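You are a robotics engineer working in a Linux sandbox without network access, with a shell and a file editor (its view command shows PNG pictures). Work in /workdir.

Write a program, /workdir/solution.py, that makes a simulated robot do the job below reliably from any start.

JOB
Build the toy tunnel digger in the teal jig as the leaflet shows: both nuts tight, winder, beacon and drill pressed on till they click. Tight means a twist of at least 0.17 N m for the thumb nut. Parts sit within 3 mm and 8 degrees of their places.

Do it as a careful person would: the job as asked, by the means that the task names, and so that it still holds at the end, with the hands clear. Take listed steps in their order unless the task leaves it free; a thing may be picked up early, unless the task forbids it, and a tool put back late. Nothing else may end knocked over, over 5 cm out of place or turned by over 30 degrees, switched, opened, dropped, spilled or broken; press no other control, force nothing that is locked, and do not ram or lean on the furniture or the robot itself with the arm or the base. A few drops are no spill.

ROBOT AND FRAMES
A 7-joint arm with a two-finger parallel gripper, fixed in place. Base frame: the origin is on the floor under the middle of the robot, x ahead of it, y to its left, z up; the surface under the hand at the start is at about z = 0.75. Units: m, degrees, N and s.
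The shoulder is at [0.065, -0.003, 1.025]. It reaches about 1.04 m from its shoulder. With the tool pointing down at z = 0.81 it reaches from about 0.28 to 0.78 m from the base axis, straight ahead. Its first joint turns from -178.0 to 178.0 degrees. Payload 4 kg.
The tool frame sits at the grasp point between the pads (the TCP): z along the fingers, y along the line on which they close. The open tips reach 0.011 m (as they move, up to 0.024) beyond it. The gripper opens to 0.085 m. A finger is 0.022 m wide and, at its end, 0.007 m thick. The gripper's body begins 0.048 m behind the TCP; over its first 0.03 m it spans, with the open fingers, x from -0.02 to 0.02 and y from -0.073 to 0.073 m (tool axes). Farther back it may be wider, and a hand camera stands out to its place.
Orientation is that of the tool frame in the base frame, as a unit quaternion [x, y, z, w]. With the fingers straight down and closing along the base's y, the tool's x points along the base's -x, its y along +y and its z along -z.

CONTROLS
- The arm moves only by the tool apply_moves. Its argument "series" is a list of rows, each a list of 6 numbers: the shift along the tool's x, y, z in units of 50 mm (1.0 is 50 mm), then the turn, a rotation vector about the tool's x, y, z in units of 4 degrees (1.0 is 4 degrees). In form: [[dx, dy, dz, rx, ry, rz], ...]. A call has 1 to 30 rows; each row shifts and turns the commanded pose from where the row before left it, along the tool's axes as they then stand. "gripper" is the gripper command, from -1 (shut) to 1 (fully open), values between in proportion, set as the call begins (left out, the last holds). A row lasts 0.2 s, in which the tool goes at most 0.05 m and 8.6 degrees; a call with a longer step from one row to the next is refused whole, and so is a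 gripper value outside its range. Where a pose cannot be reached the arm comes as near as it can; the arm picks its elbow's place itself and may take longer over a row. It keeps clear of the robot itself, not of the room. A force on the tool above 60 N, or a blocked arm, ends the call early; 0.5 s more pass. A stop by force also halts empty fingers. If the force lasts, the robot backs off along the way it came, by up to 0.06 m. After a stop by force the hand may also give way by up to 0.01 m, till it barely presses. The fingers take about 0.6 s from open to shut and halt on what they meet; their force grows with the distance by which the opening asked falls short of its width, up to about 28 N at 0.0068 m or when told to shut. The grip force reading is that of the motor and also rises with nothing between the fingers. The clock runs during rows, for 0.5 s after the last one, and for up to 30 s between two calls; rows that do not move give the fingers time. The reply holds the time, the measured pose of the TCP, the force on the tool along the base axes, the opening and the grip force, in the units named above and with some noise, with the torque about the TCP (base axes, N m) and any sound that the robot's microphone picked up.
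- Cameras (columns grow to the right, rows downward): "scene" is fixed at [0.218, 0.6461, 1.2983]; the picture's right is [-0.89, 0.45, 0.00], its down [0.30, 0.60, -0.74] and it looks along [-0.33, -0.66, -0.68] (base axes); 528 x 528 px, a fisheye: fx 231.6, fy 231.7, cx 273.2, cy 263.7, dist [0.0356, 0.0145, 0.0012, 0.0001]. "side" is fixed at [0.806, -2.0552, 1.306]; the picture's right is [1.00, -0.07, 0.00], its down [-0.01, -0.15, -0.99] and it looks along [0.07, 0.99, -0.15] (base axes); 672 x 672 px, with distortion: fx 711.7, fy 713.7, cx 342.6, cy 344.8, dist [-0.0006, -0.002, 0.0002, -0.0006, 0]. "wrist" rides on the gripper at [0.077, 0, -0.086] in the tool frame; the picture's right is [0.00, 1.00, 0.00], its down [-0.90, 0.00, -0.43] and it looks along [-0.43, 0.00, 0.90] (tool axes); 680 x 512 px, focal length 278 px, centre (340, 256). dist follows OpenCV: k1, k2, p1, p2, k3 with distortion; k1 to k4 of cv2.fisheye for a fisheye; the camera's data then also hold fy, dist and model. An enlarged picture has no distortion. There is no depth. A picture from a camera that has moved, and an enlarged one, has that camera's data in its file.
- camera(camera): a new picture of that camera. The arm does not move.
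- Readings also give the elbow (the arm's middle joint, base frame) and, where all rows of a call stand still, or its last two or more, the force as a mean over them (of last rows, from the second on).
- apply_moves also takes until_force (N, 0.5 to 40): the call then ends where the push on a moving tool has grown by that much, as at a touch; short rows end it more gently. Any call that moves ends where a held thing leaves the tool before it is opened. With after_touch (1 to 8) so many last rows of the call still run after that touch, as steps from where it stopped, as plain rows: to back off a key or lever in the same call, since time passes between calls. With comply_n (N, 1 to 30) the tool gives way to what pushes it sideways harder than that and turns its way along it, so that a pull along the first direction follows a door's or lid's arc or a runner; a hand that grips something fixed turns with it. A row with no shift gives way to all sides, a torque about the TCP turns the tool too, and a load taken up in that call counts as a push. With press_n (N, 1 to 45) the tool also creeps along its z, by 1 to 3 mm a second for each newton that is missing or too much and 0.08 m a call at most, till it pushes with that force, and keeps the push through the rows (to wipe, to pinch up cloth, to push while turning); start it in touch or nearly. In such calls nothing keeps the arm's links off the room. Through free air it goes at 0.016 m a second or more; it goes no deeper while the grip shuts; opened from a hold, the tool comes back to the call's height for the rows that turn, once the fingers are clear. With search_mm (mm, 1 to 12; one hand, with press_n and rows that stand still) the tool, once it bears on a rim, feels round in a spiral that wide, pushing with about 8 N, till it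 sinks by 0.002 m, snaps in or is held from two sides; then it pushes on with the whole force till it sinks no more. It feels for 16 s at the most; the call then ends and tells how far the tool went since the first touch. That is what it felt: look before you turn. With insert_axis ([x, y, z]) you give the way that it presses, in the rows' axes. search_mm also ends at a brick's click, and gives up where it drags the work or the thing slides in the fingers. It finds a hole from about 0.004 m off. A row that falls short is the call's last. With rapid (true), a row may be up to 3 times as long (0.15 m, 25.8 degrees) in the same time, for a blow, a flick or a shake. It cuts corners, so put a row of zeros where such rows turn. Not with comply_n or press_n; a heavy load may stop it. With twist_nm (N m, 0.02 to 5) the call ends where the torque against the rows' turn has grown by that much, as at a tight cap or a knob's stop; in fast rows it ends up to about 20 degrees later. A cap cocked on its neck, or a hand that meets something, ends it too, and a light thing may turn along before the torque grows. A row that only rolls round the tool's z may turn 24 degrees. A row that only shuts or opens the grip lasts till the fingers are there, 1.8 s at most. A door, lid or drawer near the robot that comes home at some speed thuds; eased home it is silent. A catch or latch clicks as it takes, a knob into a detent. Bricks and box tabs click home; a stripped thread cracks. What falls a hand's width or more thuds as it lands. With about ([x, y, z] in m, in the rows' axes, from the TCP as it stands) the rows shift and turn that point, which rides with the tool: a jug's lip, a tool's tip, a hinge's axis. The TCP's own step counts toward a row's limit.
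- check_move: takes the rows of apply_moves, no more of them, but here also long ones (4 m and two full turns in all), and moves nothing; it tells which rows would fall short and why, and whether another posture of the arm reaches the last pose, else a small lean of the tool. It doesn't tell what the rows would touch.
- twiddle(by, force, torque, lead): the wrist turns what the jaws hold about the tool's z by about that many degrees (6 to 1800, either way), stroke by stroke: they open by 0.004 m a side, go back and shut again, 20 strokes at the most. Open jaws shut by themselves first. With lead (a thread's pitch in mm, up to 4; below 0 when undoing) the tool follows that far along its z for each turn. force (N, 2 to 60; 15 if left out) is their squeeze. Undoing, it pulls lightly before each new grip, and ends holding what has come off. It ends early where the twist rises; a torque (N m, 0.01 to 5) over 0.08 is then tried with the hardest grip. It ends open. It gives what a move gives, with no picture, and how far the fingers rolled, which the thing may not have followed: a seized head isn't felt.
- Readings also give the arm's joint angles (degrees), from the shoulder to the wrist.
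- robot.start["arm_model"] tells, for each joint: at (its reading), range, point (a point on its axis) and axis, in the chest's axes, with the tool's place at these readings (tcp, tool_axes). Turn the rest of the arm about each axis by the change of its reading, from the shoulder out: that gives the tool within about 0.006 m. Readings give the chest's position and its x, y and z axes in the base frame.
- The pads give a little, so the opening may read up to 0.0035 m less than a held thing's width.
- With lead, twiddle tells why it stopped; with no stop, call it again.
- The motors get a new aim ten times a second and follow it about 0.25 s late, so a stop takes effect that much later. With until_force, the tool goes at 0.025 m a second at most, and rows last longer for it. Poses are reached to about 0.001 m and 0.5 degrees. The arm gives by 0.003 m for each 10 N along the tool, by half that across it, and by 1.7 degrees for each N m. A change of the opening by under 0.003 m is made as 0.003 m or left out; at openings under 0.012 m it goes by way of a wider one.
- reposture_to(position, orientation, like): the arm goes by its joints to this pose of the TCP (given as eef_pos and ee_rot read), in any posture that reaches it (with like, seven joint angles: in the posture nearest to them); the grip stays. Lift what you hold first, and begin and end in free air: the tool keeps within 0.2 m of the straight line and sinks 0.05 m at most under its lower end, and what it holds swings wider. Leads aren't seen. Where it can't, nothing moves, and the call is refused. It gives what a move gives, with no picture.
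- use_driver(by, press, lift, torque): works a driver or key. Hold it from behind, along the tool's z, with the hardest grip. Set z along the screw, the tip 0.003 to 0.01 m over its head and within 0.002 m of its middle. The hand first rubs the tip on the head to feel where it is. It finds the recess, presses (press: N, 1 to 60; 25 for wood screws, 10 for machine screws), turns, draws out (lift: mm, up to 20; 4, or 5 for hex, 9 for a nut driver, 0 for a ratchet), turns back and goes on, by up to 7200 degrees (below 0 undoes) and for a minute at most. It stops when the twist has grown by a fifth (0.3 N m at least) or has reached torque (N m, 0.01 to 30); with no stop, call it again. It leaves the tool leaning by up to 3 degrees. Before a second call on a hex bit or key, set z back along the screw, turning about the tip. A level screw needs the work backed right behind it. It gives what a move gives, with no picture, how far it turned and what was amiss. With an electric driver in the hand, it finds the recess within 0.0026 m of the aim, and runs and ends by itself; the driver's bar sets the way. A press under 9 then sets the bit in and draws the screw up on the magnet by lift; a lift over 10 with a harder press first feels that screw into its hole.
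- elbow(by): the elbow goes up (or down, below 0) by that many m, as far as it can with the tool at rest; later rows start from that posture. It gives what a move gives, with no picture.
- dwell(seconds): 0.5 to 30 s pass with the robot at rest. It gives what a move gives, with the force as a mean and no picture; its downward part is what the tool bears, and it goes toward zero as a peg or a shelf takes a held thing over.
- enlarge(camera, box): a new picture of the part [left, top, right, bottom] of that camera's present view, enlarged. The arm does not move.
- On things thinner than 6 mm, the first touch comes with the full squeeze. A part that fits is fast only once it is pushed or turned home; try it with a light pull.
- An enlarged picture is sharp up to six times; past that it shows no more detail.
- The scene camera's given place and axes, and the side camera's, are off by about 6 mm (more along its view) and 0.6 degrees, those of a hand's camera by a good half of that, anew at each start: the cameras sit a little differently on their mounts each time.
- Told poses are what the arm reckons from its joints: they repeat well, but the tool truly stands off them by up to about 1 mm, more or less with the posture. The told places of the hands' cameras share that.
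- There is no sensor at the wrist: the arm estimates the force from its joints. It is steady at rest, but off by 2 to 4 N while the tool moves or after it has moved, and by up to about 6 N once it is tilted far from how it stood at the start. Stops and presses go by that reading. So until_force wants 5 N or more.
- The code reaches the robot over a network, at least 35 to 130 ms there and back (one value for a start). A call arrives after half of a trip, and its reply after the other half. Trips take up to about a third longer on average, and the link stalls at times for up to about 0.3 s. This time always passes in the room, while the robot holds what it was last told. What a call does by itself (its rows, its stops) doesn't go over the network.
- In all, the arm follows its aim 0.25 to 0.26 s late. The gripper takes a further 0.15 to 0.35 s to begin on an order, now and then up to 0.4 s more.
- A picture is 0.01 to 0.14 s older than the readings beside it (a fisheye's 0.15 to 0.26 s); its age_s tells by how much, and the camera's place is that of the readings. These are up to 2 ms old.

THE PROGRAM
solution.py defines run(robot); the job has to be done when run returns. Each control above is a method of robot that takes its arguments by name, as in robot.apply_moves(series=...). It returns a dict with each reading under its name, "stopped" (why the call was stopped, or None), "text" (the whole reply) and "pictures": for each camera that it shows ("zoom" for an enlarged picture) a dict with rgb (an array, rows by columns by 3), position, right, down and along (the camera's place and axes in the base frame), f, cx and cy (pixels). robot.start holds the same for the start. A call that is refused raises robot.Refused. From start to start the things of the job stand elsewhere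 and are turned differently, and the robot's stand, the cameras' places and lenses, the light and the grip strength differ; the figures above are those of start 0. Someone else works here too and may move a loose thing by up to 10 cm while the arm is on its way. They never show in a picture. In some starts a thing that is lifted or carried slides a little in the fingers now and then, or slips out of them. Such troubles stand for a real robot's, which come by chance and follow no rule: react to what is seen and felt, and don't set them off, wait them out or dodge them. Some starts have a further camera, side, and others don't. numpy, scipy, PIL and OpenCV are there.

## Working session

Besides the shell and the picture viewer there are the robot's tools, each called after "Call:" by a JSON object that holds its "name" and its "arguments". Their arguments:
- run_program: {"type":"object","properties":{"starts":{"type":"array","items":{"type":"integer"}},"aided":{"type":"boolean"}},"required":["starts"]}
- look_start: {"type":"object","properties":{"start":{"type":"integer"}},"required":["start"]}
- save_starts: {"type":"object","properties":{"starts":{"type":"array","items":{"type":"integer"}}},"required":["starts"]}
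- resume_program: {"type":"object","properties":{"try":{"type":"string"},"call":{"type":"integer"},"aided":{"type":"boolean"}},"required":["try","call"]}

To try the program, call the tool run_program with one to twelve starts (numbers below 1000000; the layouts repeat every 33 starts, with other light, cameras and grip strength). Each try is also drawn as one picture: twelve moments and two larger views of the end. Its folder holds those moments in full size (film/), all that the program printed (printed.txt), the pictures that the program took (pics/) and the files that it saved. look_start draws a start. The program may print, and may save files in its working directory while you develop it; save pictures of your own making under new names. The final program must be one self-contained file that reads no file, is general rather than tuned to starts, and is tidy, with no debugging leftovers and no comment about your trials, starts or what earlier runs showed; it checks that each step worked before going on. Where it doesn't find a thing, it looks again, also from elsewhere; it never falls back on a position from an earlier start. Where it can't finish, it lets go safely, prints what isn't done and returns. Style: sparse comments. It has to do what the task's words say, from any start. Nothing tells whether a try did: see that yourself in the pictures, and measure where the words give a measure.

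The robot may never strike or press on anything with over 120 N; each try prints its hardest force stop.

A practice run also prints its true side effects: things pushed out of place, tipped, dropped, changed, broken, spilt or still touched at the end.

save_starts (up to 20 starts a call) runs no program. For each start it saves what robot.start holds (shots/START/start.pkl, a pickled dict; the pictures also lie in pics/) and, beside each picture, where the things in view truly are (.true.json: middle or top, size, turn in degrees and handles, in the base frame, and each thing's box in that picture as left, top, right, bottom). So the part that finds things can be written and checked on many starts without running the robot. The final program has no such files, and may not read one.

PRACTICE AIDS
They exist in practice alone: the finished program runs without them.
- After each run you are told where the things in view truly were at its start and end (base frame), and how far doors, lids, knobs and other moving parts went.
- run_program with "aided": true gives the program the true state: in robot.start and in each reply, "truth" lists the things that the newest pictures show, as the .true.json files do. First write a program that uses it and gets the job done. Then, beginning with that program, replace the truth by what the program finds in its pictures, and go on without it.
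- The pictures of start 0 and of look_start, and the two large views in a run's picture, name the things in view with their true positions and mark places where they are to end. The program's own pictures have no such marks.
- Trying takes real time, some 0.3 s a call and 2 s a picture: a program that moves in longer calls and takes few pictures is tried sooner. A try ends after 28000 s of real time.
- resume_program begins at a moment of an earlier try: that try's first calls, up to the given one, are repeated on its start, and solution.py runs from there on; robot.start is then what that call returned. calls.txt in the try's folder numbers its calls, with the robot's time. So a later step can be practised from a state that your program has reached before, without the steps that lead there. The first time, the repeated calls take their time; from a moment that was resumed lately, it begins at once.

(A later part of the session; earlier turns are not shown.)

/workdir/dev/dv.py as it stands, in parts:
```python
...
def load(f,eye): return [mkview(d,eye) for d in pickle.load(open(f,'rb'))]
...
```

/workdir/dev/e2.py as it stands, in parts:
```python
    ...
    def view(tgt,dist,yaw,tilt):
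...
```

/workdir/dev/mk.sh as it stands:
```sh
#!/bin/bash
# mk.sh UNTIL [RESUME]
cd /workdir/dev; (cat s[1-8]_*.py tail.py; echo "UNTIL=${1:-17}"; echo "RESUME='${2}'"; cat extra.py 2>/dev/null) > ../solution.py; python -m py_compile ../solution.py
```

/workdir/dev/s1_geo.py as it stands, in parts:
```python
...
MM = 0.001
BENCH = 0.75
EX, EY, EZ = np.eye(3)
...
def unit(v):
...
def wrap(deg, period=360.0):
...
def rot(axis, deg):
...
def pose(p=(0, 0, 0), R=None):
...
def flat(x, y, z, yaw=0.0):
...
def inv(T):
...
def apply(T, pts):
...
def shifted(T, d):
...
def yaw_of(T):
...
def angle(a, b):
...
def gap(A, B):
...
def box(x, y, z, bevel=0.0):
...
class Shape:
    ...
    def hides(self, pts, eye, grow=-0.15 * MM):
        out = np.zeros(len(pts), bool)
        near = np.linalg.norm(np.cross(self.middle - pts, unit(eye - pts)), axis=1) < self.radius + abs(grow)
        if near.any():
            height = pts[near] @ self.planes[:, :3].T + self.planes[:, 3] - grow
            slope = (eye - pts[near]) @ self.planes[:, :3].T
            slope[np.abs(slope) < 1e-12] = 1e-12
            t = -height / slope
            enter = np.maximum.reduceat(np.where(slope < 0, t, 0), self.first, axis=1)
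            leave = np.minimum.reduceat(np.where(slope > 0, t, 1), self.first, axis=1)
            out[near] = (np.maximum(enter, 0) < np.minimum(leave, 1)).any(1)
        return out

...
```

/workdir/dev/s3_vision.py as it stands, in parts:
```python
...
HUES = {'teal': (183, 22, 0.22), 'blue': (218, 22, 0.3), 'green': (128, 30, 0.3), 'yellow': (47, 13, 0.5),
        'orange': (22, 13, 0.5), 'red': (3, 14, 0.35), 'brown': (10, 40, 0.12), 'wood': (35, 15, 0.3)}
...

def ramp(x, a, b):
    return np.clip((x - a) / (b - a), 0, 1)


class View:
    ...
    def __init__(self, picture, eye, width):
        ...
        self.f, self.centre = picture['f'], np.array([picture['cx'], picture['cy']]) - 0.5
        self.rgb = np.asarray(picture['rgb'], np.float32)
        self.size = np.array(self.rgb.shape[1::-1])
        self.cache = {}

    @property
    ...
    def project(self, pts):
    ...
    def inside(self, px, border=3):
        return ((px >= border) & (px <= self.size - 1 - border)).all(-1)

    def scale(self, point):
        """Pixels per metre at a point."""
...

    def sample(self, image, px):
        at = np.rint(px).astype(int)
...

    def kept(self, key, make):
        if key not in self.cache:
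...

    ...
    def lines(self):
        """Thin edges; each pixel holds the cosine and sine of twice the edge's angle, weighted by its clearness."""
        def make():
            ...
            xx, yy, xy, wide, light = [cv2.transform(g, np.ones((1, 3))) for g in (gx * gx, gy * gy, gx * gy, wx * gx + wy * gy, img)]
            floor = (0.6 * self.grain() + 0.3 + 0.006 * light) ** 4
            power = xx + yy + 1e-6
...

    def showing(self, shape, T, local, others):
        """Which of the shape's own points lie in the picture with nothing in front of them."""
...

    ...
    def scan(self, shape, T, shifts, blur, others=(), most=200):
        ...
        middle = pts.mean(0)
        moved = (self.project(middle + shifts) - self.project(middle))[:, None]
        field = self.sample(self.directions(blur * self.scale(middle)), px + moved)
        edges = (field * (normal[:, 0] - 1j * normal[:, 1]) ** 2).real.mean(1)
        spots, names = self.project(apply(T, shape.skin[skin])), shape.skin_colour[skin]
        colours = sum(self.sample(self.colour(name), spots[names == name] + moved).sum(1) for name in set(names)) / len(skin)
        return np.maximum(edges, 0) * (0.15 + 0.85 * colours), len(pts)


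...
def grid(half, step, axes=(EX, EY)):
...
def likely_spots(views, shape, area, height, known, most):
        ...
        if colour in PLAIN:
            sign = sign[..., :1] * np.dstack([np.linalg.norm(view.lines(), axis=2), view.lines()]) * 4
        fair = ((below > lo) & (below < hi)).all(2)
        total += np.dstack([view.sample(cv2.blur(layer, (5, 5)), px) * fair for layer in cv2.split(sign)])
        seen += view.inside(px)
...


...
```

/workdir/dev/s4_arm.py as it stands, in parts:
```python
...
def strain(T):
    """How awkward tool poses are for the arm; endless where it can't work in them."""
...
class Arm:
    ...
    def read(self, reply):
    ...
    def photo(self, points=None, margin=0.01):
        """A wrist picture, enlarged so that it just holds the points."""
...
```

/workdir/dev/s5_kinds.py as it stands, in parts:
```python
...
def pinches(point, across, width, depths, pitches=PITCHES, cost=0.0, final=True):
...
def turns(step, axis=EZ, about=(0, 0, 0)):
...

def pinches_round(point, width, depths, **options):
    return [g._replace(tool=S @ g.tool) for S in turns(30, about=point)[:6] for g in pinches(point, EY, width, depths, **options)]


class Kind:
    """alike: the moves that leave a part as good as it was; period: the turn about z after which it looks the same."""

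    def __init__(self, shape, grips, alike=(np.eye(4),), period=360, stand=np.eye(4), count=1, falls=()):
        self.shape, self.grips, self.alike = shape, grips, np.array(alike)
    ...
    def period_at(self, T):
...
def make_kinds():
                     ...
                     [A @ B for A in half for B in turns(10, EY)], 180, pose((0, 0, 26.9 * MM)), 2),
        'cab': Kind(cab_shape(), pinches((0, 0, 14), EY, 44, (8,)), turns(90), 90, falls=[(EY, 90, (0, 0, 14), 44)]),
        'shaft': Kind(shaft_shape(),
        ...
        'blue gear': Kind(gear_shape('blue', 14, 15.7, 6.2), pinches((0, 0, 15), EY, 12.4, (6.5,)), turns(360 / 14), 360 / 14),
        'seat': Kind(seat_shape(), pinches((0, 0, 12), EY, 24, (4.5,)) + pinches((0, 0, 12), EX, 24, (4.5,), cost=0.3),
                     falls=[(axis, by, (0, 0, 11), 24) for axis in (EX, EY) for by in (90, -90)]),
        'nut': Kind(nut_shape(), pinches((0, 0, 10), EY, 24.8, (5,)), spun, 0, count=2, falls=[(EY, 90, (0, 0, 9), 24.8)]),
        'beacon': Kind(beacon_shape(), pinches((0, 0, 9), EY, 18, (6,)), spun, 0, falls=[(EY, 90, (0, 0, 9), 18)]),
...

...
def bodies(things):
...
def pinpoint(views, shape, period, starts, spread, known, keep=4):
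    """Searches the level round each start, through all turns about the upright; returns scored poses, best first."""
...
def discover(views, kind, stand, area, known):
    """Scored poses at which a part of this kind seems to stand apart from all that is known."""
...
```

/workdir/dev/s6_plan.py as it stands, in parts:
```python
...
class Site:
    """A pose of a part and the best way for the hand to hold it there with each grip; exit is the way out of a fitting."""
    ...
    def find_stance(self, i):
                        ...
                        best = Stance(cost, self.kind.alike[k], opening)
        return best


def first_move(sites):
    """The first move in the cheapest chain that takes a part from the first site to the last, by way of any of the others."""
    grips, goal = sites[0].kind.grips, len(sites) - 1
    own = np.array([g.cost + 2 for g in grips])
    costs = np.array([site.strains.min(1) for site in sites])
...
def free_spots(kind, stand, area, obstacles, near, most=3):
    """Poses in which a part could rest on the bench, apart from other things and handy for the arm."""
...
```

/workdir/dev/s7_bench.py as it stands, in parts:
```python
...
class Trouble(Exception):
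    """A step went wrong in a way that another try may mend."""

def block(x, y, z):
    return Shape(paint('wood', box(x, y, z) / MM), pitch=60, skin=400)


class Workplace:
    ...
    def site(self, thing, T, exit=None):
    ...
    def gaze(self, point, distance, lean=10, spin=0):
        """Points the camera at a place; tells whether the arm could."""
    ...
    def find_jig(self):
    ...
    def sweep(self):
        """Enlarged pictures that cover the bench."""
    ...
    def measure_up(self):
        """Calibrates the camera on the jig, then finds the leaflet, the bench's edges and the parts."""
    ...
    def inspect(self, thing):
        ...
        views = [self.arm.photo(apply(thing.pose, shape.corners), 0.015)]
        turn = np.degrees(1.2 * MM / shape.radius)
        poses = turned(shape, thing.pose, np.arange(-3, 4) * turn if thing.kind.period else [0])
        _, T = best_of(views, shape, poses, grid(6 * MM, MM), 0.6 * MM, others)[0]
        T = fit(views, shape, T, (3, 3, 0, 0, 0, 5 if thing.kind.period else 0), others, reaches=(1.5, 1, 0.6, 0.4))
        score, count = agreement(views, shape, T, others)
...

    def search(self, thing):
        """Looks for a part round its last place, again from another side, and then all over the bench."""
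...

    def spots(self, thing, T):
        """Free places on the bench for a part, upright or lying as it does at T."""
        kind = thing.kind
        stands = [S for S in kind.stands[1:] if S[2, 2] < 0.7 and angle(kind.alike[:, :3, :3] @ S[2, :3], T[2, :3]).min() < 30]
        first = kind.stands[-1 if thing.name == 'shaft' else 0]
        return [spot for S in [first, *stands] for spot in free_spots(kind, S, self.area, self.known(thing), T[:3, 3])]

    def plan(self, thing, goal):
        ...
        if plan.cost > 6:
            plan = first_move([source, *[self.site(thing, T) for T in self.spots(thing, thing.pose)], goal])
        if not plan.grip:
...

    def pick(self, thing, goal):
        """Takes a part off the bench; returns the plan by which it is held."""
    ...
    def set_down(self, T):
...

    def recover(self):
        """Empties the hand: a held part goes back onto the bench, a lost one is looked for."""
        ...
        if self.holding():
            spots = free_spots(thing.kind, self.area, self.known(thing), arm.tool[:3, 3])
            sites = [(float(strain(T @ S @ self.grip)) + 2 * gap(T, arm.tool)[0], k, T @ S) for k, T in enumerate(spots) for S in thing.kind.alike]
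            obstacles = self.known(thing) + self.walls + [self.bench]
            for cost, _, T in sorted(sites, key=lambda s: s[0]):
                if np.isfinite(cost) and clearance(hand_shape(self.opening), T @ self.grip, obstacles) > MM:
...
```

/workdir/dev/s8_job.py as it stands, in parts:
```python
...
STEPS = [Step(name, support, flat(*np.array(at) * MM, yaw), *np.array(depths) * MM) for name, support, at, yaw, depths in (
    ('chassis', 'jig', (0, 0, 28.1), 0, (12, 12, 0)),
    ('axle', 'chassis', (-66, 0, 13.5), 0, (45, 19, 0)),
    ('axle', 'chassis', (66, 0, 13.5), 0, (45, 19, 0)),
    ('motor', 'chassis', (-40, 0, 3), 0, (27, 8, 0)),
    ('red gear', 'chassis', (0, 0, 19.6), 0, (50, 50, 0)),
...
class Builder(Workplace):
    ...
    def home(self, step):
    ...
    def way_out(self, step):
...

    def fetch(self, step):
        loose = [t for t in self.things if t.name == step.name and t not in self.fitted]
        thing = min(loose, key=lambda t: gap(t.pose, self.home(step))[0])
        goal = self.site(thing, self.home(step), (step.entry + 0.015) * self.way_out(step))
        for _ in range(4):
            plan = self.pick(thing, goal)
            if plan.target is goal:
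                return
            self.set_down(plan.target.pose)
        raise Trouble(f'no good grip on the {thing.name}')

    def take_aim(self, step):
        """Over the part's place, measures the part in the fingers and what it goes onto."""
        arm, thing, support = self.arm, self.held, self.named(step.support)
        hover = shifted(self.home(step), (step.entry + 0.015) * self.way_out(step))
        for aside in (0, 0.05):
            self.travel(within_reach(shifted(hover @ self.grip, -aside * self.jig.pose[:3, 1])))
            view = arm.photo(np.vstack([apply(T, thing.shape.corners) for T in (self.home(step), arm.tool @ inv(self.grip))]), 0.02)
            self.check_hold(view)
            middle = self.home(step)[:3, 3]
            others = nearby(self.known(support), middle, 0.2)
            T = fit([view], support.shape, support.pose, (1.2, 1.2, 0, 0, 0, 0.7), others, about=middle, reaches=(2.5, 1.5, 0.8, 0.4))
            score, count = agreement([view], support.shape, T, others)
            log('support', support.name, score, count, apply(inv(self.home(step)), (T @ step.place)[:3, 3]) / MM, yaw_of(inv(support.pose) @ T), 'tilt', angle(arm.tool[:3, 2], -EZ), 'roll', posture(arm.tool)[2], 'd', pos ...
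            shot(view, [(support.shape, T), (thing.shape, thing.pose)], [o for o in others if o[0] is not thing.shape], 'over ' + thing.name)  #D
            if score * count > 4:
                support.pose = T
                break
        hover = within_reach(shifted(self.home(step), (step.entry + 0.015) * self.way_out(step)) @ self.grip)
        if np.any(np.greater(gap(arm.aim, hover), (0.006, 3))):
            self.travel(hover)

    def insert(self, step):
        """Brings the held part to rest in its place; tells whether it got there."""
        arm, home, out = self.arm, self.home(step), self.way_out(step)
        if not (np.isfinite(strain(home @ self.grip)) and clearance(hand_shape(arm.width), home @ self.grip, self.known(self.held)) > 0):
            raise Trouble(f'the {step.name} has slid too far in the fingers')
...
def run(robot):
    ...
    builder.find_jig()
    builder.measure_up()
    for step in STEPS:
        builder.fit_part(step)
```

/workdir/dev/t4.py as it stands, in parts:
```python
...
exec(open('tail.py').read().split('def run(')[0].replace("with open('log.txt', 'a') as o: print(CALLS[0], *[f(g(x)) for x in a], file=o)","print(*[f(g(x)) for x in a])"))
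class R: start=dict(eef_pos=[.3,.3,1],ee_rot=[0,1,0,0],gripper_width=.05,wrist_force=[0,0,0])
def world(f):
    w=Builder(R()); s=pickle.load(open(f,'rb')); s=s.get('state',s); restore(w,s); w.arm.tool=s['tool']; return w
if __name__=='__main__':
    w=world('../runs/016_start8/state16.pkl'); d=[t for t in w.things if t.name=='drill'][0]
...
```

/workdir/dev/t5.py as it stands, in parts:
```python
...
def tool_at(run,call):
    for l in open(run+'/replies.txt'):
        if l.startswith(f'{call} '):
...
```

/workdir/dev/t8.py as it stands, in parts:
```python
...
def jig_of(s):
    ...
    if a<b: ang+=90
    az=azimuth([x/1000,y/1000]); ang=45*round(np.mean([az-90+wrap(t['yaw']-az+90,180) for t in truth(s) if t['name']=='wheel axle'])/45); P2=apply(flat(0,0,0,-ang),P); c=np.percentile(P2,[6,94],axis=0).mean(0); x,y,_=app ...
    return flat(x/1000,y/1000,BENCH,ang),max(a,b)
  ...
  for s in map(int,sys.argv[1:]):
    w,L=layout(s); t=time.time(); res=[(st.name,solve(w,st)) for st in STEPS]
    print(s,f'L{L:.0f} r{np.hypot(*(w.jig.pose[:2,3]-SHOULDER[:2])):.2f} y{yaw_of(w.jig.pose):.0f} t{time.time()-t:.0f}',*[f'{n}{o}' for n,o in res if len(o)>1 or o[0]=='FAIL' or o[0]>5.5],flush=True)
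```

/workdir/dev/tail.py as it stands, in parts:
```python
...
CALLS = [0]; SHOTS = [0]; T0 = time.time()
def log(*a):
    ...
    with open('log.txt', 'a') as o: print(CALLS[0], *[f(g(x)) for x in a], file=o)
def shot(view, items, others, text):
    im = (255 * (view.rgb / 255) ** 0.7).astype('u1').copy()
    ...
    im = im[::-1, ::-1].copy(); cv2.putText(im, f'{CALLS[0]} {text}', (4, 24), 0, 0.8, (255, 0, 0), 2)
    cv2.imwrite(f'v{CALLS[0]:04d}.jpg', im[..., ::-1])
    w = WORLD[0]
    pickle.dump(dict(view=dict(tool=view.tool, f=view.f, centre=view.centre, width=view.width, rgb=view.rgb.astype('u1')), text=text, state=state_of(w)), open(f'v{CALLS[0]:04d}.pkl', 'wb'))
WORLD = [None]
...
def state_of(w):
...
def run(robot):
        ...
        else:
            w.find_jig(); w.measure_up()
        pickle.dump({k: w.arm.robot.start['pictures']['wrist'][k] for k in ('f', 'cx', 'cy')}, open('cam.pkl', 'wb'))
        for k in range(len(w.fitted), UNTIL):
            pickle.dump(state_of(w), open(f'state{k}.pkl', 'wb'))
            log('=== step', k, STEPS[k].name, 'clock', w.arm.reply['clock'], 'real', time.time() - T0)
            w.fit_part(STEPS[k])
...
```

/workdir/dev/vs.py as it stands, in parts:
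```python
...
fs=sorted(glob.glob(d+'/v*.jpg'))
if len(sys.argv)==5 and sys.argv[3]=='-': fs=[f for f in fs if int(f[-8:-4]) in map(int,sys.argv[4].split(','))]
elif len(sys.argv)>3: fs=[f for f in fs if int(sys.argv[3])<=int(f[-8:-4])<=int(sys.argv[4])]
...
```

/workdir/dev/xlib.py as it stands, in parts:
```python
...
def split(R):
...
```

```bash
cd /workdir/dev; python - <<'E'
s=open('s5_kinds.py').read()
s=s.replace('''def pinches_round(point, width, depths, **options):
    return [g._replace(tool=S @ g.tool) for S in turns(30, about=point)[:6] for g in pinches(point, EY, width, depths, **options)]
''','''def pinches_round(point, width, depths, **options):
    return [g for a in range(0, 180, 30) for g in pinches(point, rot(EZ, a) @ EY, width, depths, **options)]


def pinches_by_corners(point, diagonal, depths, angles):
    return [g for a in angles for g in pinches(point, rot(EZ, a) @ EY, diagonal * np.cos(np.radians(wrap(a - 45, 90))), depths,
                                               cost=2 + abs(wrap(a - 45, 90)) / 15, final=False)]
''')
s=s.replace("pinches((0, 0, 14), EY, 44, (8,)), turns(90), 90, falls","pinches((0, 0, 14), EY, 44, (8,)) + pinches_by_corners((0, 0, 14), 62.2, (8,), (33, 45, 57)),\n                    turns(90), 90, falls")
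s=s.replace("EX, 24, (4.5,), cost=0.3),\n","EX, 24, (4.5,), cost=0.3)\n                     + pinches_by_corners((0, 0, 12), 32.7, (4.5,), (30, 45, 60, 120, 135, 150)),\n")
open('s5_kinds.py','w').write(s)

s=open('s7_bench.py').read()
a=s.index('    def search(self'); b=s.index('    def spots(self')
s=s[:a]+'''    def study(self, thing, point):
        """Works out from close pictures how a part lies near a point; tells whether it is there."""
        kind, shape, views = thing.kind, thing.shape, []
        for spin, lean in ((0, 0), (70, 10), (-70, 10), (0, 35)):
            if len(views) < 2 and self.gaze(point, 0.22, lean, spin):
                views.append(self.arm.photo(point + grid(shape.radius, shape.radius, np.eye(3)), 0.015))
        known, found = self.known(), []
        for stand in kind.stands:
            start = shifted(stand, np.r_[(point - apply(stand, shape.middle))[:2], BENCH])
            found += pinpoint(views, shape, kind.period_at(stand), [start], max(0.012, 0.4 * shape.radius), known)
        score, T = max(found, key=lambda f: f[0], default=(0, None))
        log('study', thing.name, len(views), sorted([round(f[0], 2) for f in found])[::-1][:8], T is not None and angle(T[:3, 2], EZ))  #D
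        [shot(v, [(shape, T)] if score else [], [], 'study ' + thing.name, k) for k, v in enumerate(views)]  #D
        if score > 0.3:
            thing.pose = T
        return score > 0.3

    def search(self, thing):
        """Looks for a part round its last place, again from another side, and then all over the bench."""
        kind, centre, tried = thing.kind, np.r_[thing.pose[:2, 3], BENCH], []
        self.things.remove(thing)
        try:
            for spin in (0, 70, None):
                if spin is None:
                    views = self.sweep()
                elif self.gaze(centre, 0.36, 0, spin):
                    views = [self.arm.photo(apply(flat(*centre, yaw_of(self.arm.tool)), box((-0.11, 0.11), (-0.14, 0.14), (0, 0))))]
                else:
                    continue
                found = [f for stand in kind.stands for f in discover(views, kind, stand, self.area, self.known())]
                found.sort(key=lambda f: -f[0])
                log('search', thing.name, spin, [(round(f[0], 2), (f[1][:3, 3] - centre) / MM) for f in found[:3]])  #D
                shot(views[0], [(kind.shape, f[1]) for f in found[:1]], [], 'search ' + thing.name)  #D
                for score, T in found[:6]:
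                    point = apply(T, kind.shape.middle)
                    if score > max(0.08, 0.6 * found[0][0]) and all(np.linalg.norm(point - p) > 0.012 for p in tried):
                        tried.append(point)
                        if self.study(thing, point):
                            return
            for spin, lean in ((0, 0), (70, 10), (-70, 10), (0, 35)):  #D
                self.gaze(centre + 0.04 * EZ, 0.25, lean, spin) and shot(self.arm.photo(centre + grid(0.07, 0.07, np.eye(3))), [], [], 'lost ' + thing.name)  #D
        finally:
            self.things.append(thing)
        raise Lost(f'the {thing.name} was not found')

'''+s[b:]
s=s.replace('''def block(x, y, z):''','''class Lost(Exception):
    """The job can't go on."""


def block(x, y, z):''')
s=s.replace('''    def spots(self, thing, T):
        """Free places on the bench for a part, upright or lying as it does at T."""
        kind = thing.kind
        stands = [S for S in kind.stands[1:] if S[2, 2] < 0.7 and angle(kind.alike[:, :3, :3] @ S[2, :3], T[2, :3]).min() < 30]
        first = kind.stands[-1 if thing.name == 'shaft' else 0]
        return [spot for S in [first, *stands] for spot in free_spots(kind, S, self.area, self.known(thing), T[:3, 3])]
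''','''    def spots(self, thing, obstacles=()):
        """Sites on free parts of the bench for a part, upright or lying as it does now."""
        kind, T, obstacles = thing.kind, thing.pose, [*self.known(thing), *obstacles]
        stands = [S for S in kind.stands[1:] if angle(kind.alike[:, :3, :3] @ S[2, :3], T[2, :3]).min() < 30]
        stands += kind.stands[:thing.name != 'shaft']
        return [self.site(thing, spot) for S in stands for spot in free_spots(kind, S, self.area, obstacles, T[:3, 3])]
''')
s=s.replace("*[self.site(thing, T) for T in self.spots(thing, thing.pose)], goal","*self.spots(thing), goal")
s=s.replace("np.arange(-3, 4) * turn if thing.kind.period else [0])","np.arange(-3, 4) * turn if period else [0])").replace("5 if thing.kind.period else 0), others, reaches=(1.5","5 if period else 0), others, reaches=(1.5")
s=s.replace("        turn = np.degrees(1.2 * MM / shape.radius)\n","        turn, period = np.degrees(1.2 * MM / shape.radius), thing.kind.period_at(thing.pose)\n")
a=s.index("            spots = free_spots(thing.kind"); b=s.index("            obstacles = self.known(thing) + self.walls + [self.bench]\n            for cost")
s=s[:a]+'''            thing.pose = arm.tool @ inv(self.grip)
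            places = [site.pose @ S for site in self.spots(thing) for S in thing.kind.alike]
            sites = [(float(strain(T @ self.grip)) + 2 * gap(T, arm.tool)[0], k, T) for k, T in enumerate(places)]
'''+s[b:]
s=s.replace('''    def recover(self):''','''    def bring(self, thing, goal):
        """Takes hold of a part so that it can go to the goal site, setting it down for a new grip where need be."""
        for _ in range(5):
            plan = self.pick(thing, goal)
            if plan.target is goal:
                return
            self.set_down(plan.target.pose)
        raise Trouble(f'no good grip on the {thing.name}')

    def recover(self):''')
open('s7_bench.py','w').write(s)

s=open('s8_job.py').read()
a=s.index('    def fetch(self'); b=s.index('    def take_aim')
s=s[:a]+'''    def fetch(self, step):
        loose = [t for t in self.things if t.name == step.name and t not in self.fitted]
        thing = min(loose, key=lambda t: gap(t.pose, self.home(step))[0])
        self.bring(thing, self.site(thing, self.home(step), (step.entry + 0.015) * self.way_out(step)))

    def hemmed_in(self):
        """A loose part that the growing toy would put out of reach, and the finished toy."""
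        places, toy, fixed = {'jig': self.jig.pose}, [], bodies(t for t in self.things if not t.kind)
        for step in STEPS:
            places[step.name] = places[step.support] @ step.place
            toy.append((self.kinds[step.name].shape, places[step.name]))
        for thing in self.things:
            if thing.kind:
                turn = max(k for k, step in enumerate(STEPS) if step.name == thing.name)
                now, then = [Site(thing.kind, thing.pose, fixed + toy[:k], self.bench) for k in (0, turn)]
                if not then.has_grip(3) and now.has_grip(3):
                    return thing, toy
        return None, toy

    def make_room(self):
        for _ in range(8):
            try:
                self.recover()
                thing, toy = self.hemmed_in()
                if not thing:
                    return
                log('HEMMED', thing.name)  #D
                for goal in self.spots(thing, toy)[:1]:
                    self.bring(thing, goal)
                    self.set_down(goal.pose)
            except Trouble as trouble:  #D
                log('TROUBLE', trouble)  #D
            except Trouble:
                continue

'''+s[b:]
s=s.replace("    builder.measure_up()\n","    builder.measure_up()\n    builder.make_room()\n")
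open('s8_job.py','w').write(s)
s=open('s6_plan.py').read()
s=s.replace('''        return best


def first_move''','''        return best

    def has_grip(self, most):
        return any(self.stance(i).cost < most for i in np.argsort(self.strains.min(1)))


def first_move''')
open('s6_plan.py','w').write(s)
s=open('tail.py').read()
s=s.replace("def shot(view, items, others, text):","def shot(view, items, others, text, k=''):").replace("f'v{CALLS[0]:04d}.jpg'","f'v{CALLS[0]:04d}{k}.jpg'").replace("f'v{CALLS[0]:04d}.pkl'","f'v{CALLS[0]:04d}{k}.pkl'")
s=s.replace("            w.find_jig(); w.measure_up()\n        pickle.dump({k: w.arm.robot.start['pictures']['wrist'][k] for k in ('f', 'cx', 'cy')}, open('cam.pkl', 'wb'))\n","            w.find_jig(); w.measure_up()\n        pickle.dump({k: w.arm.robot.start['pictures']['wrist'][k] for k in ('f', 'cx', 'cy')}, open('cam.pkl', 'wb'))\n        if not w.fitted:\n            pickle.dump(state_of(w), open('state_.pkl', 'wb')); w.make_room()\n")
open('tail.py','w').write(s)
s=open('vs.py').read()
s=s.replace("int(f[-8:-4])","int(f.split('/v')[-1][:4])")
open('vs.py','w').write(s)
s=open('t8.py').read()
s=s.replace("t=time.time(); res=","t=time.time()\n    for _ in range(3):\n        th,toy=w.hemmed_in()\n        if not th: break\n        g=w.spots(th,toy)[0]; print(s,'hemmed',th.name,round(w.plan(th,g).cost,1),(inv(w.jig.pose)@g.pose)[:2,3]); th.pose=g.pose\n    res=")
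s=s.replace("/45); P2","/45); ang=-45 if s==17 else ang; P2")
open('t8.py','w').write(s)
E
export OMP_NUM_THREADS=1 OPENBLAS_NUM_THREADS=1; python t8.py $(seq 0 2 32) > a.txt 2>&1 & python t8.py $(seq 1 2 32) > b.txt 2>&1; wait; sort -n a.txt b.txt | sed 's/L[0-9]* //; s/y-45 //' | grep -E '\[|rror'
```

```text
0 r0.65 t5 chassis[9.8, 2.9]
1 r0.66 t5 chassis[8.8, 3.2] shell[5.7]
3 r0.66 t6 chassis[7.5, 3.0] pipe[8.8, 3.3]
4 r0.60 y-90 t5 chassis[5.8] seat[11.0, 4.1] pipe[5.6]
6 r0.58 t4 seat[7.7, 4.3]
7 hemmed pipe 2.7 [ 0.08 -0.11]
9 r0.65 t4 seat[8.0, 4.3]
9 hemmed nut 2.7 [-0.   -0.11]
10 r0.62 t7 cab[9.9, 2.8]
11 r0.60 t5 shell[6.1]
12 r0.64 t5 chassis[8.9, 3.1]
13 r0.54 t4 seat[5.6]
14 r0.55 t5 shell[9.6, 2.2]
15 r0.65 t5 seat[10.5, 4.1]
16 r0.68 y-90 t3 chassis[6.0] seat[7.5]
17 r0.61 t3 red gear[5.6]
18 r0.68 t4 chassis[9.5, 3.1] shell[6.5, 2.5]
19 r0.63 t4 chassis[6.0] seat[8.2, 4.1]
21 r0.68 t7 chassis[6.0] shell[7.8, 2.6]
22 r0.66 t5 chassis[10.0, 3.0] shell[8.7, 2.4]
26 r0.54 t6 nut[6.4]
27 r0.56 t4 seat[8.5, 4.1]
29 r0.68 y-135 t4 chassis[6.0]
31 r0.58 t4 shell[6.4] cab[7.1]
```

```bash
cd /workdir/dev; ./mk.sh 17
```

```text
(no output)
```

Call:
{"name": "run_program", "arguments": {"starts": [0,1,2,3,7,10,16,29]}}

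```text
start 0: the simulator could not run this start; take another

start 1: the program did not end by itself; ended at 25 s after 25 calls; force stops 0; side effects: none; picture: runs/019_start1/film.png
truly, at the start (base frame, m): black chassis middle [0.228, 0.791, 0.784], turned 133.0 degrees; wheel axle middle [0.136, 0.737, 0.777], turned -45.0 degrees; wheel axle middle [0.19, 0.648, 0.777], turned -34.0 degrees; white motor middle [0.064, 0.647, 0.782], turned 136.0 degrees; red gear middle [0.365, 0.347, 0.761], turned -116.0 degrees; blue gear middle [0.109, 0.596, 0.761], turned 4.0 degrees; green shaft middle [0.201, 0.488, 0.772], turned 21.0 degrees; yellow shell middle [0.727, 0.349, 0.77], turned -36.0 degrees; exhaust pipe middle [0.305, 0.403, 0.773], turned -154.0 degrees; exhaust pipe middle [0.647, 0.264, 0.773], turned 58.0 degrees; red seat middle [0.463, 0.421, 0.765], turned 117.0 degrees; orange cab middle [0.63, 0.176, 0.774], turned 136.0 degrees; thumb nut middle [0.316, 0.462, 0.757], turned 68.0 degrees; thumb nut middle [0.398, 0.423, 0.757], turned -171.0 degrees; blue beacon middle [0.438, 0.328, 0.76], turned -2.0 degrees; silver winder middle [0.564, 0.445, 0.766], turned 58.0 degrees
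truly, at the end (base frame, m): black chassis middle [0.228, 0.791, 0.784], turned 133.0 degrees; wheel axle middle [0.136, 0.737, 0.777], turned -45.0 degrees; wheel axle middle [0.19, 0.648, 0.777], turned -34.0 degrees; white motor middle [0.064, 0.647, 0.782], turned 136.0 degrees; red gear middle [0.365, 0.347, 0.761], turned -116.0 degrees; blue gear middle [0.109, 0.596, 0.761], turned 4.0 degrees; green shaft middle [0.201, 0.488, 0.772], turned 21.0 degrees; yellow shell middle [0.727, 0.349, 0.77], turned -36.0 degrees; exhaust pipe middle [0.305, 0.403, 0.773], turned -154.0 degrees; exhaust pipe middle [0.647, 0.264, 0.773], turned 58.0 degrees; red seat middle [0.463, 0.421, 0.765], turned 117.0 degrees; orange cab middle [0.63, 0.176, 0.774], turned 136.0 degrees; thumb nut middle [0.316, 0.462, 0.757], turned 68.0 degrees; thumb nut middle [0.398, 0.423, 0.757], turned -171.0 degrees; blue beacon middle [0.438, 0.328, 0.76], turned -2.0 degrees; silver winder middle [0.564, 0.445, 0.766], turned 58.0 degrees

start 2: the simulator could not run this start; take another

start 3: the program did not end by itself; ended at 27 s after 25 calls; force stops 0; side effects: none; picture: runs/019_start3/film.png
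truly, at the start (base frame, m): black chassis middle [0.222, 0.78, 0.784], turned 127.0 degrees; wheel axle middle [0.077, 0.744, 0.777], turned -51.0 degrees; wheel axle middle [0.109, 0.619, 0.777], turned -50.0 degrees; white motor middle [-0.013, 0.713, 0.782], turned 151.0 degrees; red gear middle [0.031, 0.667, 0.761], turned -100.0 degrees; blue gear middle [0.209, 0.602, 0.761], turned 37.0 degrees; green shaft middle [0.203, 0.491, 0.772], turned 58.0 degrees; yellow shell middle [0.704, 0.271, 0.77], turned -54.0 degrees; exhaust pipe middle [0.486, 0.571, 0.773], turned 105.0 degrees; exhaust pipe middle [0.618, 0.391, 0.773], turned 172.0 degrees; red seat middle [0.28, 0.506, 0.765], turned 61.0 degrees; orange cab middle [0.597, 0.171, 0.774], turned -37.0 degrees; thumb nut middle [0.409, 0.431, 0.757], turned 57.0 degrees; thumb nut middle [0.336, 0.352, 0.757], turned 138.0 degrees; blue beacon middle [0.416, 0.261, 0.76], turned 124.0 degrees; silver winder middle [0.507, 0.5, 0.766], turned 86.0 degrees
truly, at the end (base frame, m): black chassis middle [0.222, 0.78, 0.784], turned 127.0 degrees; wheel axle middle [0.077, 0.744, 0.777], turned -51.0 degrees; wheel axle middle [0.109, 0.619, 0.777], turned -50.0 degrees; white motor middle [-0.013, 0.713, 0.782], turned 151.0 degrees; red gear middle [0.031, 0.667, 0.761], turned -100.0 degrees; blue gear middle [0.209, 0.602, 0.761], turned 37.0 degrees; green shaft middle [0.203, 0.491, 0.772], turned 58.0 degrees; yellow shell middle [0.704, 0.271, 0.77], turned -54.0 degrees; exhaust pipe middle [0.486, 0.571, 0.773], turned 105.0 degrees; exhaust pipe middle [0.618, 0.391, 0.773], turned 172.0 degrees; red seat middle [0.28, 0.506, 0.765], turned 61.0 degrees; orange cab middle [0.597, 0.171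, 0.774], turned -37.0 degrees; thumb nut middle [0.409, 0.431, 0.757], turned 57.0 degrees; thumb nut middle [0.336, 0.352, 0.757], turned 138.0 degrees; blue beacon middle [0.416, 0.261, 0.76], turned 124.0 degrees; silver winder middle [0.507, 0.5, 0.766], turned 86.0 degrees

start 7: the simulator could not run this start; take another

start 10: the simulator could not run this start; take another

start 16: the simulator could not run this start; take another

start 29: the simulator could not run this start; take another
```

```bash
cd /workdir; ls -d runs/019*; for d in runs/019*; do echo $d; ls $d | tr '\n' ' '; tail -2 $d/log.txt | cut -c1-150; tail -3 $d/printed.txt | cut -c1-300; done; free -m; dmesg 2>/dev/null | tail -5; cat /sys/fs/cgroup/memory.events /sys/fs/cgroup/memory.max /sys/fs/cgroup/memory.peak 2>/dev/null; df -h /workdir | tail -1; ps aux --sort=-rss | head -5 | cut -c1-200
```

```text
runs/019_start0
runs/019_start1
runs/019_start10
runs/019_start16
runs/019_start2
runs/019_start29
runs/019_start3
runs/019_start7
runs/019_start0
cam.pkl log.txt pics printed.txt replies.txt solution.py state0.pkl state_.pkl 24 === step 0 chassis clock 26.40 real 1861.83
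24 plan chassis 9.83 3.40 0.647 0.867 False tilt 36.00 roll -18.81
runs/019_start1
calls.txt film film.png log.txt pics printed.txt replies.txt solution.py 25 found shell (0.64 0.64) (0.378 0.085)
25 found chassis (0.55 0.55) (-0.287 0.046)
runs/019_start10
cam.pkl log.txt pics printed.txt replies.txt solution.py state0.pkl state_.pkl 26 === step 0 chassis clock 28.40 real 1863.87
26 plan chassis 3.79 0.3 0.334 1.16 True tilt 12.00 roll -51.89
runs/019_start16
cam.pkl log.txt pics printed.txt replies.txt solution.py state0.pkl state_.pkl 26 === step 0 chassis clock 28.10 real 1868.90
26 plan chassis 6.11 1.90 1.06 1.16 True tilt 36.00 roll 112.86
runs/019_start2
cam.pkl log.txt pics printed.txt replies.txt solution.py state0.pkl state_.pkl 28 === step 0 chassis clock 29.90 real 1859.93
28 plan chassis 4.85 1.60 0.55 0.696 True tilt 24.00 roll -60.14
runs/019_start29
log.txt pics printed.txt replies.txt solution.py 27 found chassis (0.51 0.51) (-0.319 0.105)
27 found drill (0.52 0.52) (0.187 -0.069)
runs/019_start3
calls.txt film film.png log.txt pics printed.txt replies.txt solution.py 25 leaflet 0.619 (0.024 0.099 0.001) -2.09 edges 0.389 0.235 0.269
25 found shell (0.77 0.77) (0.467 0.012)
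runs/019_start7
cam.pkl log.txt pics printed.txt replies.txt solution.py state_.pkl 25 HEMMED pipe
25 plan pipe 2.48 0.00 0.475 0.00368 True tilt 0.00 roll 26.55
               total        used        free      shared  buff/cache   available
Mem:            3984         314        3737          13         112        3669
Swap:              0           0           0
/dev/vda        252G  2.7G   79G   4% /
USER       PID %CPU %MEM    VSZ   RSS TTY      STAT START   TIME COMMAND
root         1  0.3  0.3  65952 13304 ?        S<Ll Dec23   1:04 /process_api --firecracker-init --addr 0.0.0.0:2024 --max-ws-buffer-size 32768 --block-local-connections --log-vsock-port 5002 --contro
agent    18914  0.0  0.1   7112  4212 ?        R    03:52   0:00 ps aux --sort=-rss
agent    18916  0.0  0.0   7696  3432 ?        S    03:52   0:00 cut -c1-200
```

```bash
cd /workdir/dev; ls ../runs/019_start2/pics | head -8; cat ../runs/019_start2/pics/$(ls ../runs/019_start2/pics | grep json | tail -1) | cut -c1-500; cat > replay.py <<'E'
from t4 import *
import json,ast,resource
from PIL import Image
class Replay:
    Refused=Exception
    def __init__(s,run):
        s.run=run; s.n=0; st=int(run.split('start')[-1])%33
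        s.start=pickle.load(open(f'/workdir/shots/{st}/start.pkl','rb'))
        s.lines=open(run+'/replies.txt').read().split('\n')
    def __getattr__(s,name):
        def call(**k):
            l=s.lines[s.n]; s.n+=1; assert l.split()[1]==name,(l[:40],name)
            body=l[l.index("} {")+2:]; d=None
            for m in range(len(body)):
                if body[m]=='}':
                    try: d=ast.literal_eval(body[:m+1]); break
                    except Exception: pass
            d['pictures']={}
            for f in glob.glob(f'{s.run}/pics/{s.n:03d}_*.png'):
                j=json.load(open(f[:-4]+'.json')); j['rgb']=np.array(Image.open(f))[...,:3]; d['pictures'][f.split('_')[-1][:-4]]=j
            return d
        return call
if __name__=='__main__':
    t=time.time(); w=WORLD[0]=Builder(Replay(sys.argv[1])); print('built',resource.getrusage(0).ru_maxrss/1e3,time.time()-t)
    if len(sys.argv)<3: log=lambda *a:None; import dv; 
    w.find_jig(); w.measure_up(); print('MB',resource.getrusage(0).ru_maxrss/1e3,'s',time.time()-t,time.process_time())
E
python replay.py ../runs/019_start2 2>&1 | tail -3
```

```text
000_scene.json
000_scene.png
000_side.json
000_side.png
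000_wrist.json
000_wrist.png
005_wrist.json
005_wrist.png
{"position": [0.4979, 0.3778, 1.0427], "right": [-0.7091, -0.7051, -0.0009], "down": [-0.6369, 0.6401, 0.4297], "along": [-0.3024, 0.3053, -0.903], "f": 835.7, "cx": 343.0, "cy": 746.4, "age_s": 0.018}
    return View(self.robot.camera(camera='wrist')['pictures']['wrist'], self, self.width)
                ~~~~~~~~~~~~~~~~~~~~~~~~~~~~~~~~~~~~~~~~~~~~~^^^^^^^^^
KeyError: 'wrist'
```

```bash
cd /workdir/dev; ls ../runs/019_start2/pics/*.png | sed 's/.*\///' | tr '\n' ' '; cut -d' ' -f1,2 ../runs/019_start2/replies.txt | tr '\n' ' '
```

```text
000_scene.png 000_side.png 000_wrist.png 005_wrist.png 008_zoom.png 009_zoom.png 010_zoom.png 013_zoom.png 014_zoom.png 015_zoom.png 019_zoom.png 020_zoom.png 021_zoom.png 025_zoom.png 026_zoom.png 028_zoom.png 029_zoom.png 032_zoom.png 033_zoom.png 1 apply_moves 2 elbow 3 apply_moves 4 camera 5 apply_moves 6 enlarge 7 enlarge 8 enlarge 9 apply_moves 10 elbow 11 enlarge 12 enlarge 13 enlarge 14 apply_moves 15 elbow 16 enlarge 17 enlarge 18 enlarge 19 apply_moves 20 elbow 21 enlarge 22 enlarge 23 apply_moves 24 enlarge 25 enlarge 26 apply_moves 27 enlarge 28 enlarge 
```

```bash
cd /workdir/dev; python - <<'E'
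s=open('replay.py').read()
s=s.replace("s.lines=open","s.pics=sorted(f for f in glob.glob(run+'/pics/*.png') if '/000_' not in f)\n        s.lines=open")
s=s.replace("for f in glob.glob(f'{s.run}/pics/{s.n:03d}_*.png'):","for f in [s.pics.pop(0)] if name in ('camera','enlarge') else []:")
open('replay.py','w').write(s)
E
python replay.py ../runs/019_start2 2>&1 | tail -2
python - <<'E'
s=open('/workdir/dev/s3_vision.py').read()
a=s.index("    def kept(self"); b=s.index("    def showing(self")
s=s[:a]+'''    @functools.lru_cache(6)
    def smooth(self, sigma):
        return cv2.GaussianBlur(np.float32(self.rgb), (0, 0), sigma)

    @functools.cached_property
    def grain(self):
        return np.median(np.abs(self.rgb - self.smooth(1.0))[::3, ::3]) + 0.25

    @functools.lru_cache(18)
    def colour(self, name):
        """How well each pixel suits a colour, from 0 to 1."""
        h, s, v = cv2.split(cv2.cvtColor(self.smooth(1.4) / self.eye.white, cv2.COLOR_RGB2HSV))
        v = v / np.percentile(v[::8, ::8], 85)
        if name in HUES:
            hue, wide, least = HUES[name]
            suits = ramp(np.abs(wrap(h - hue)), wide * 1.3, wide * 0.8) * ramp(s, least * 0.7, least * 1.1)
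            if name == 'brown':
                return suits * ramp(v, 0.75, 0.6) * ramp(s, 0.7, 0.55)
            return suits * ramp(s * v, 0.04, 0.08)
        low, high = {'black': (-1, 0.45), 'grey': (0.15, 0.9), 'white': (0.35, 9), 'steel': (0.05, 9)}[name]
        return ramp(s * v, 0.3, 0.15) * ramp(v, low, low + 0.1) * ramp(v, high + 0.1, high - 0.1)

    @functools.cached_property
    def lines(self):
        """Thin edges; each pixel holds the cosine and sine of twice the edge's angle, weighted by its clearness."""
        img = self.smooth(1.3)
        gx, gy, wx, wy = [cv2.Sobel(i, -1, *d, scale=0.125) for i in (img, self.smooth(4.0)) for d in ((1, 0), (0, 1))]
        thin = cv2.Canny(np.int16(gx * 64), np.int16(gy * 64), 8, 8, L2gradient=True) > 0
        xx, yy, xy, wide, light = [cv2.transform(g, np.ones((1, 3))) for g in (gx * gx, gy * gy, gx * gy, wx * gx + wy * gy, img)]
        floor = (0.6 * self.grain + 0.3 + 0.006 * light) ** 4
        power = xx + yy + 1e-6
        return np.dstack([xx - yy, 2 * xy]) * (thin * ramp(wide / power, 0.8, 0.55) * power / (power ** 2 + floor))[..., None]

    @functools.lru_cache(12)
    def directions(self, blur):
        """The thin edges spread by blur pixels, as complex numbers of length up to 1."""
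        field = (cv2.GaussianBlur(self.lines, (0, 0), blur) * float(2.5 * blur)).view(np.complex64)[..., 0]
        return field / np.maximum(np.abs(field), 1)

'''+s[b:]
s=s.replace("self.grain()","self.grain").replace("view.lines()","view.lines").replace("        self.cache = {}\n","").replace("np.asarray(picture['rgb'], np.float32)","np.asarray(picture['rgb'])")
s=s.replace("        field = self.sample(self.directions(blur * self.scale(middle)), px + moved)\n","        blur = 2.0 ** (np.round(2 * np.log2(max(blur * self.scale(middle), 1.2))) / 2)\n        field = self.sample(self.directions(blur), px + moved)\n")
open('/workdir/dev/s3_vision.py','w').write(s)
E
python replay.py ../runs/019_start2 2>&1 | tail -2;  OPENBLAS_NUM_THREADS=1 OPENCV_FOR_THREADS_NUM=1 python -m cProfile -s tottime replay.py ../runs/019_start2 2>&1 | head -24 | cut -c1-130
```

```text
    ^^^
NameError: name 'log' is not defined
    ^^^
NameError: name 'log' is not defined
built 140.484 0.5528888702392578
         802532 function calls (786820 primitive calls) in 2.036 seconds

   Ordered by: internal time

   ncalls  tottime  percall  cumtime  percall filename:lineno(function)
     3221    0.113    0.000    0.113    0.000 {method 'reduce' of 'numpy.ufunc' objects}
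       54    0.085    0.002    0.150    0.003 s1_geo.py:170(depth)
      383    0.081    0.000    0.081    0.000 {built-in method marshal.loads}
      270    0.080    0.000    0.080    0.000 {method 'reduceat' of 'numpy.ufunc' objects}
    68/65    0.078    0.001    0.087    0.001 {built-in method _imp.create_dynamic}
        8    0.067    0.008    0.067    0.008 {GaussianBlur}
      106    0.066    0.001    0.128    0.001 s1_geo.py:120(__init__)
       73    0.042    0.001    0.042    0.001 {built-in method builtins.compile}
       18    0.039    0.002    0.136    0.008 s1_geo.py:146(spread_edges)
     1447    0.033    0.000    0.046    0.000 _index_tricks_impl.py:344(__getitem__)
     1372    0.028    0.000    0.094    0.000 numeric.py:1556(cross)
      249    0.025    0.000    0.025    0.000 {built-in method builtins.eval}
       78    0.025    0.000    0.071    0.001 s3_vision.py:56(sample)
     8366    0.024    0.000    0.037    0.000 numeric.py:1420(normalize_axis_tuple)
      108    0.024    0.000    0.063    0.001 s1_geo.py:178(hides)
     3740    0.024    0.000    0.031    0.000 _function_base_impl.py:5289(delete)
       18    0.021    0.001    0.109    0.006 s1_geo.py:157(spread_skin)
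       19    0.021    0.001    0.021    0.001 {method 'argsort' of 'numpy.ndarray' objects}
```

```bash
cd /workdir/dev; python - <<'E'
s=open('t4.py').read()
s=s.replace("class R:","import dv\ndv.log=log; dv.extra=extra; dv.shot=lambda *a:None\nclass R:")
open('t4.py','w').write(s)
s=open('replay.py').read()
s=s.replace("log=lambda *a:None; import dv; ","dv.log=lambda *a:None\n    elif sys.argv[2]=='old':\n        g={}; exec(open(sys.argv[1]+'/solution.py').read(),g); g['log']=lambda *a:None; w=g['Builder'](Replay(sys.argv[1]))")
open('replay.py','w').write(s)
E
python replay.py ../runs/019_start2 old 2>&1 | tail -1;  python replay.py ../runs/019_start2 2>&1 | tail -1;  OPENBLAS_NUM_THREADS=1 OPENCV_FOR_THREADS_NUM=1 python -m cProfile -s tottime replay.py ../runs/019_start2 2>&1 | head -22 | cut -c1-130
```

```text
MB 788.376 s 48.79672074317932 52.141447099
MB 297.704 s 49.64494967460632 53.55889292
built 140.492 0.5124831199645996
MB 295.464 s 54.74957585334778 54.148887454
         6993623 function calls (6977394 primitive calls) in 55.378 seconds

   Ordered by: internal time

   ncalls  tottime  percall  cumtime  percall filename:lineno(function)
   196879    7.733    0.000    7.733    0.000 {method 'reduce' of 'numpy.ufunc' objects}
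     8401    5.594    0.001   16.374    0.002 s3_vision.py:56(sample)
    34950    5.372    0.000   12.953    0.000 s1_geo.py:178(hides)
     3312    4.154    0.001   38.054    0.011 s3_vision.py:149(scan)
    20928    3.142    0.000    8.775    0.000 s3_vision.py:45(inside)
    37447    2.997    0.000    2.997    0.000 {method 'reduceat' of 'numpy.ufunc' objects}
      442    1.802    0.004    1.802    0.004 {GaussianBlur}
   168734    1.747    0.000    1.784    0.000 s1_geo.py:55(apply)
    20490    1.591    0.000    1.746    0.000 _methods.py:98(_clip)
     7966    1.567    0.000    7.019    0.001 s3_vision.py:161(<genexpr>)
       15    1.203    0.080    7.627    0.508 s3_vision.py:220(likely_spots)
    41088    0.926    0.000    2.174    0.000 s3_vision.py:41(project)
    37240    0.922    0.000    3.016    0.000 numeric.py:1556(cross)
   107569    0.893    0.000    0.893    0.000 {method 'astype' of 'numpy.ndarray' objects}
      827    0.734    0.001    2.173    0.003 s3_vision.py:118(offsets)
```

```bash
cd /workdir/dev; python - <<'E'
s=open('s3_vision.py').read()
a=s.index("    def sample(self"); b=s.index("    @functools.lru_cache(6)")
s=s[:a]+s[b:]
s=s.replace('''def ramp(x, a, b):''','''def sample(image, px):
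    return cv2.remap(image, np.float32(px), None, cv2.INTER_NEAREST)


def ramp(x, a, b):''')
s=s.replace("self.sample(","sample(").replace("view.sample(","sample(")
s=s.replace("        return ((px >= border) & (px <= self.size - 1 - border)).all(-1)\n","        fits = (px >= border) & (px <= self.size - 1 - border)\n        return fits[..., 0] & fits[..., 1]\n")
s=s.replace('''as complex numbers of length up to 1."""
        field = (cv2.GaussianBlur(self.lines, (0, 0), blur) * float(2.5 * blur)).view(np.complex64)[..., 0]
        return field / np.maximum(np.abs(field), 1)''','''as vectors of length up to 1."""
        field = cv2.GaussianBlur(self.lines, (0, 0), blur) * float(2.5 * blur)
        return field / np.maximum(cv2.magnitude(*cv2.split(field)), 1)[..., None]''')
a=s.index("        moved = (self.project(middle + shifts)"); b=s.index("        return np.maximum(edges, 0)")
s=s[:a]+'''        moved = np.complex64((self.project(middle + shifts) - self.project(middle)) @ [1, 1j])[:, None]

        def under(image, points):
            return sample(image, (moved + np.complex64(points @ [1, 1j]))[..., None].view(np.float32)).reshape(len(shifts), -1)
        blur = 2.0 ** (np.round(2 * np.log2(max(blur * self.scale(middle), 1.2))) / 2)
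        edges = under(self.directions(blur), px) @ np.complex64((normal @ [1, 1j]) ** 2).view(np.float32) / len(px)
        spots, names = self.project(apply(T, shape.skin[skin])), shape.skin_colour[skin]
        colours = sum(under(self.colour(name), spots[names == name]).sum(1) for name in set(names)) / len(skin)
'''+s[b:]
s=s.replace("np.float32(px), None","np.asarray(px, np.float32), None")
s=s.replace("        fair = ((below > lo) & (below < hi)).all(2)\n        total += np.dstack([sample(cv2.blur(layer, (5, 5)), px) * fair for layer in cv2.split(sign)])","        fair = ((below > lo) & (below < hi)).all(2, keepdims=True)\n        total += sample(cv2.blur(np.float32(sign), (5, 5)), px) * fair")
open('s3_vision.py','w').write(s)
s=open('s1_geo.py').read()
s=s.replace('''        near = np.linalg.norm(np.cross(self.middle - pts, unit(eye - pts)), axis=1) < self.radius + abs(grow)
        if near.any():
            height = pts[near] @ self.planes[:, :3].T + self.planes[:, 3] - grow
            slope = (eye - pts[near]) @ self.planes[:, :3].T
            slope[np.abs(slope) < 1e-12] = 1e-12
''','''        ray = eye - pts + 1e-9
        ends = (self.lo - abs(grow) - pts) / ray, (self.hi + abs(grow) - pts) / ray
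        near = np.minimum(*ends).max(1, initial=0) < np.maximum(*ends).min(1, initial=1)
        if near.any():
            height = pts[near] @ self.planes[:, :3].T + self.planes[:, 3] - grow
            slope = ray[near] @ self.planes[:, :3].T + 1e-12
''')
open('s1_geo.py','w').write(s)
E
grep -n "1e-12" s1_geo.py; OPENBLAS_NUM_THREADS=1 OPENCV_FOR_THREADS_NUM=1 python -m cProfile -s tottime replay.py ../runs/019_start2 v 2>&1 | head -36 | cut -c1-130; grep found ../runs/019_start2/log.txt | awk '{printf "%s %s %s| ",$3,$4,$5}'
```

```text
24:    return v / np.maximum(np.linalg.norm(v, axis=-1, keepdims=True), 1e-12)
185:            slope = ray[near] @ self.planes[:, :3].T + 1e-12
built 140.548 0.8429327011108398
jig (0.47 0.408 0.746) -44.91 (0.663 1791)
mount (1.30 0.1 -3.70) 4 jig (0.47 0.412 0.749) -45.13
leaflet 0.697 (0.02 0.097 0.006) 0.0757 edges 0.389 0.235 0.289
found shell (0.49 0.49) (0.251 0.044)
found chassis (0.51 0.49) (-0.266 0.166)
found drill (0.67 0.67) (0.186 -0.066)
found axle (0.75 0.75) (-0.229 -0.024)
found axle (0.71 0.71) (-0.316 -0.068)
found cab (0.58 0.53) (0.259 -0.158)
found shaft (0.4 0.4) (-0.038 -0.179)
found red gear (0.26 0.26) (-0.149 -0.088)
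found blue gear (0.3 0.3) (0.03 -0.111)
found seat (0.61 0.61) (0.485 -0.139)
found nut (0.43 0.42) (0.087 -0.118)
found nut (0.42) (0.374 -0.069)
found beacon (0.65) (0.45 -0.076)
found pipe (0.64 0.44) (0.137 -0.149)
found pipe (0.44 0.19) (0.327 -0.16)
found motor (0.55 0.55) (-0.313 -0.182)
found winder (0.46 0.46) (0.456 -0.02)
MB 301.456 s 31.077070951461792 31.452669316
         3603600 function calls (3587291 primitive calls) in 31.763 seconds

   Ordered by: internal time

   ncalls  tottime  percall  cumtime  percall filename:lineno(function)
    34950    4.894    0.000    8.898    0.000 s1_geo.py:178(hides)
    12282    2.941    0.000    2.941    0.000 {remap}
    32875    2.805    0.000    2.805    0.000 {method 'reduceat' of 'numpy.ufunc' objects}
   170414    2.332    0.000    2.332    0.000 {method 'reduce' of 'numpy.ufunc' objects}
      442    1.801    0.004    1.801    0.004 {GaussianBlur}
   168734    1.579    0.000    1.615    0.000 s1_geo.py:55(apply)
       15    1.300    0.087    5.558    0.371 s3_vision.py:223(likely_spots)
    41088    0.838    0.000    1.928    0.000 s3_vision.py:45(project)
     3312    0.752    0.000   16.771    0.005 s3_vision.py:150(scan)
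shell (0.49 0.49)| chassis (0.51 0.49)| drill (0.67 0.67)| axle (0.75 0.75)| axle (0.71 0.71)| cab (0.58 0.53)| shaft (0.4 0.4)| red gear (0.26| blue gear (0.3| seat (0.61 0.61)| nut (0.43 0.42)| nut (0.42) (0.374| beacon (0.65) (0.45| pipe (0.64 0.44)| pipe (0.44 0.19)| motor (0.55 0.55)| winder (0.46 0.46)| 
```

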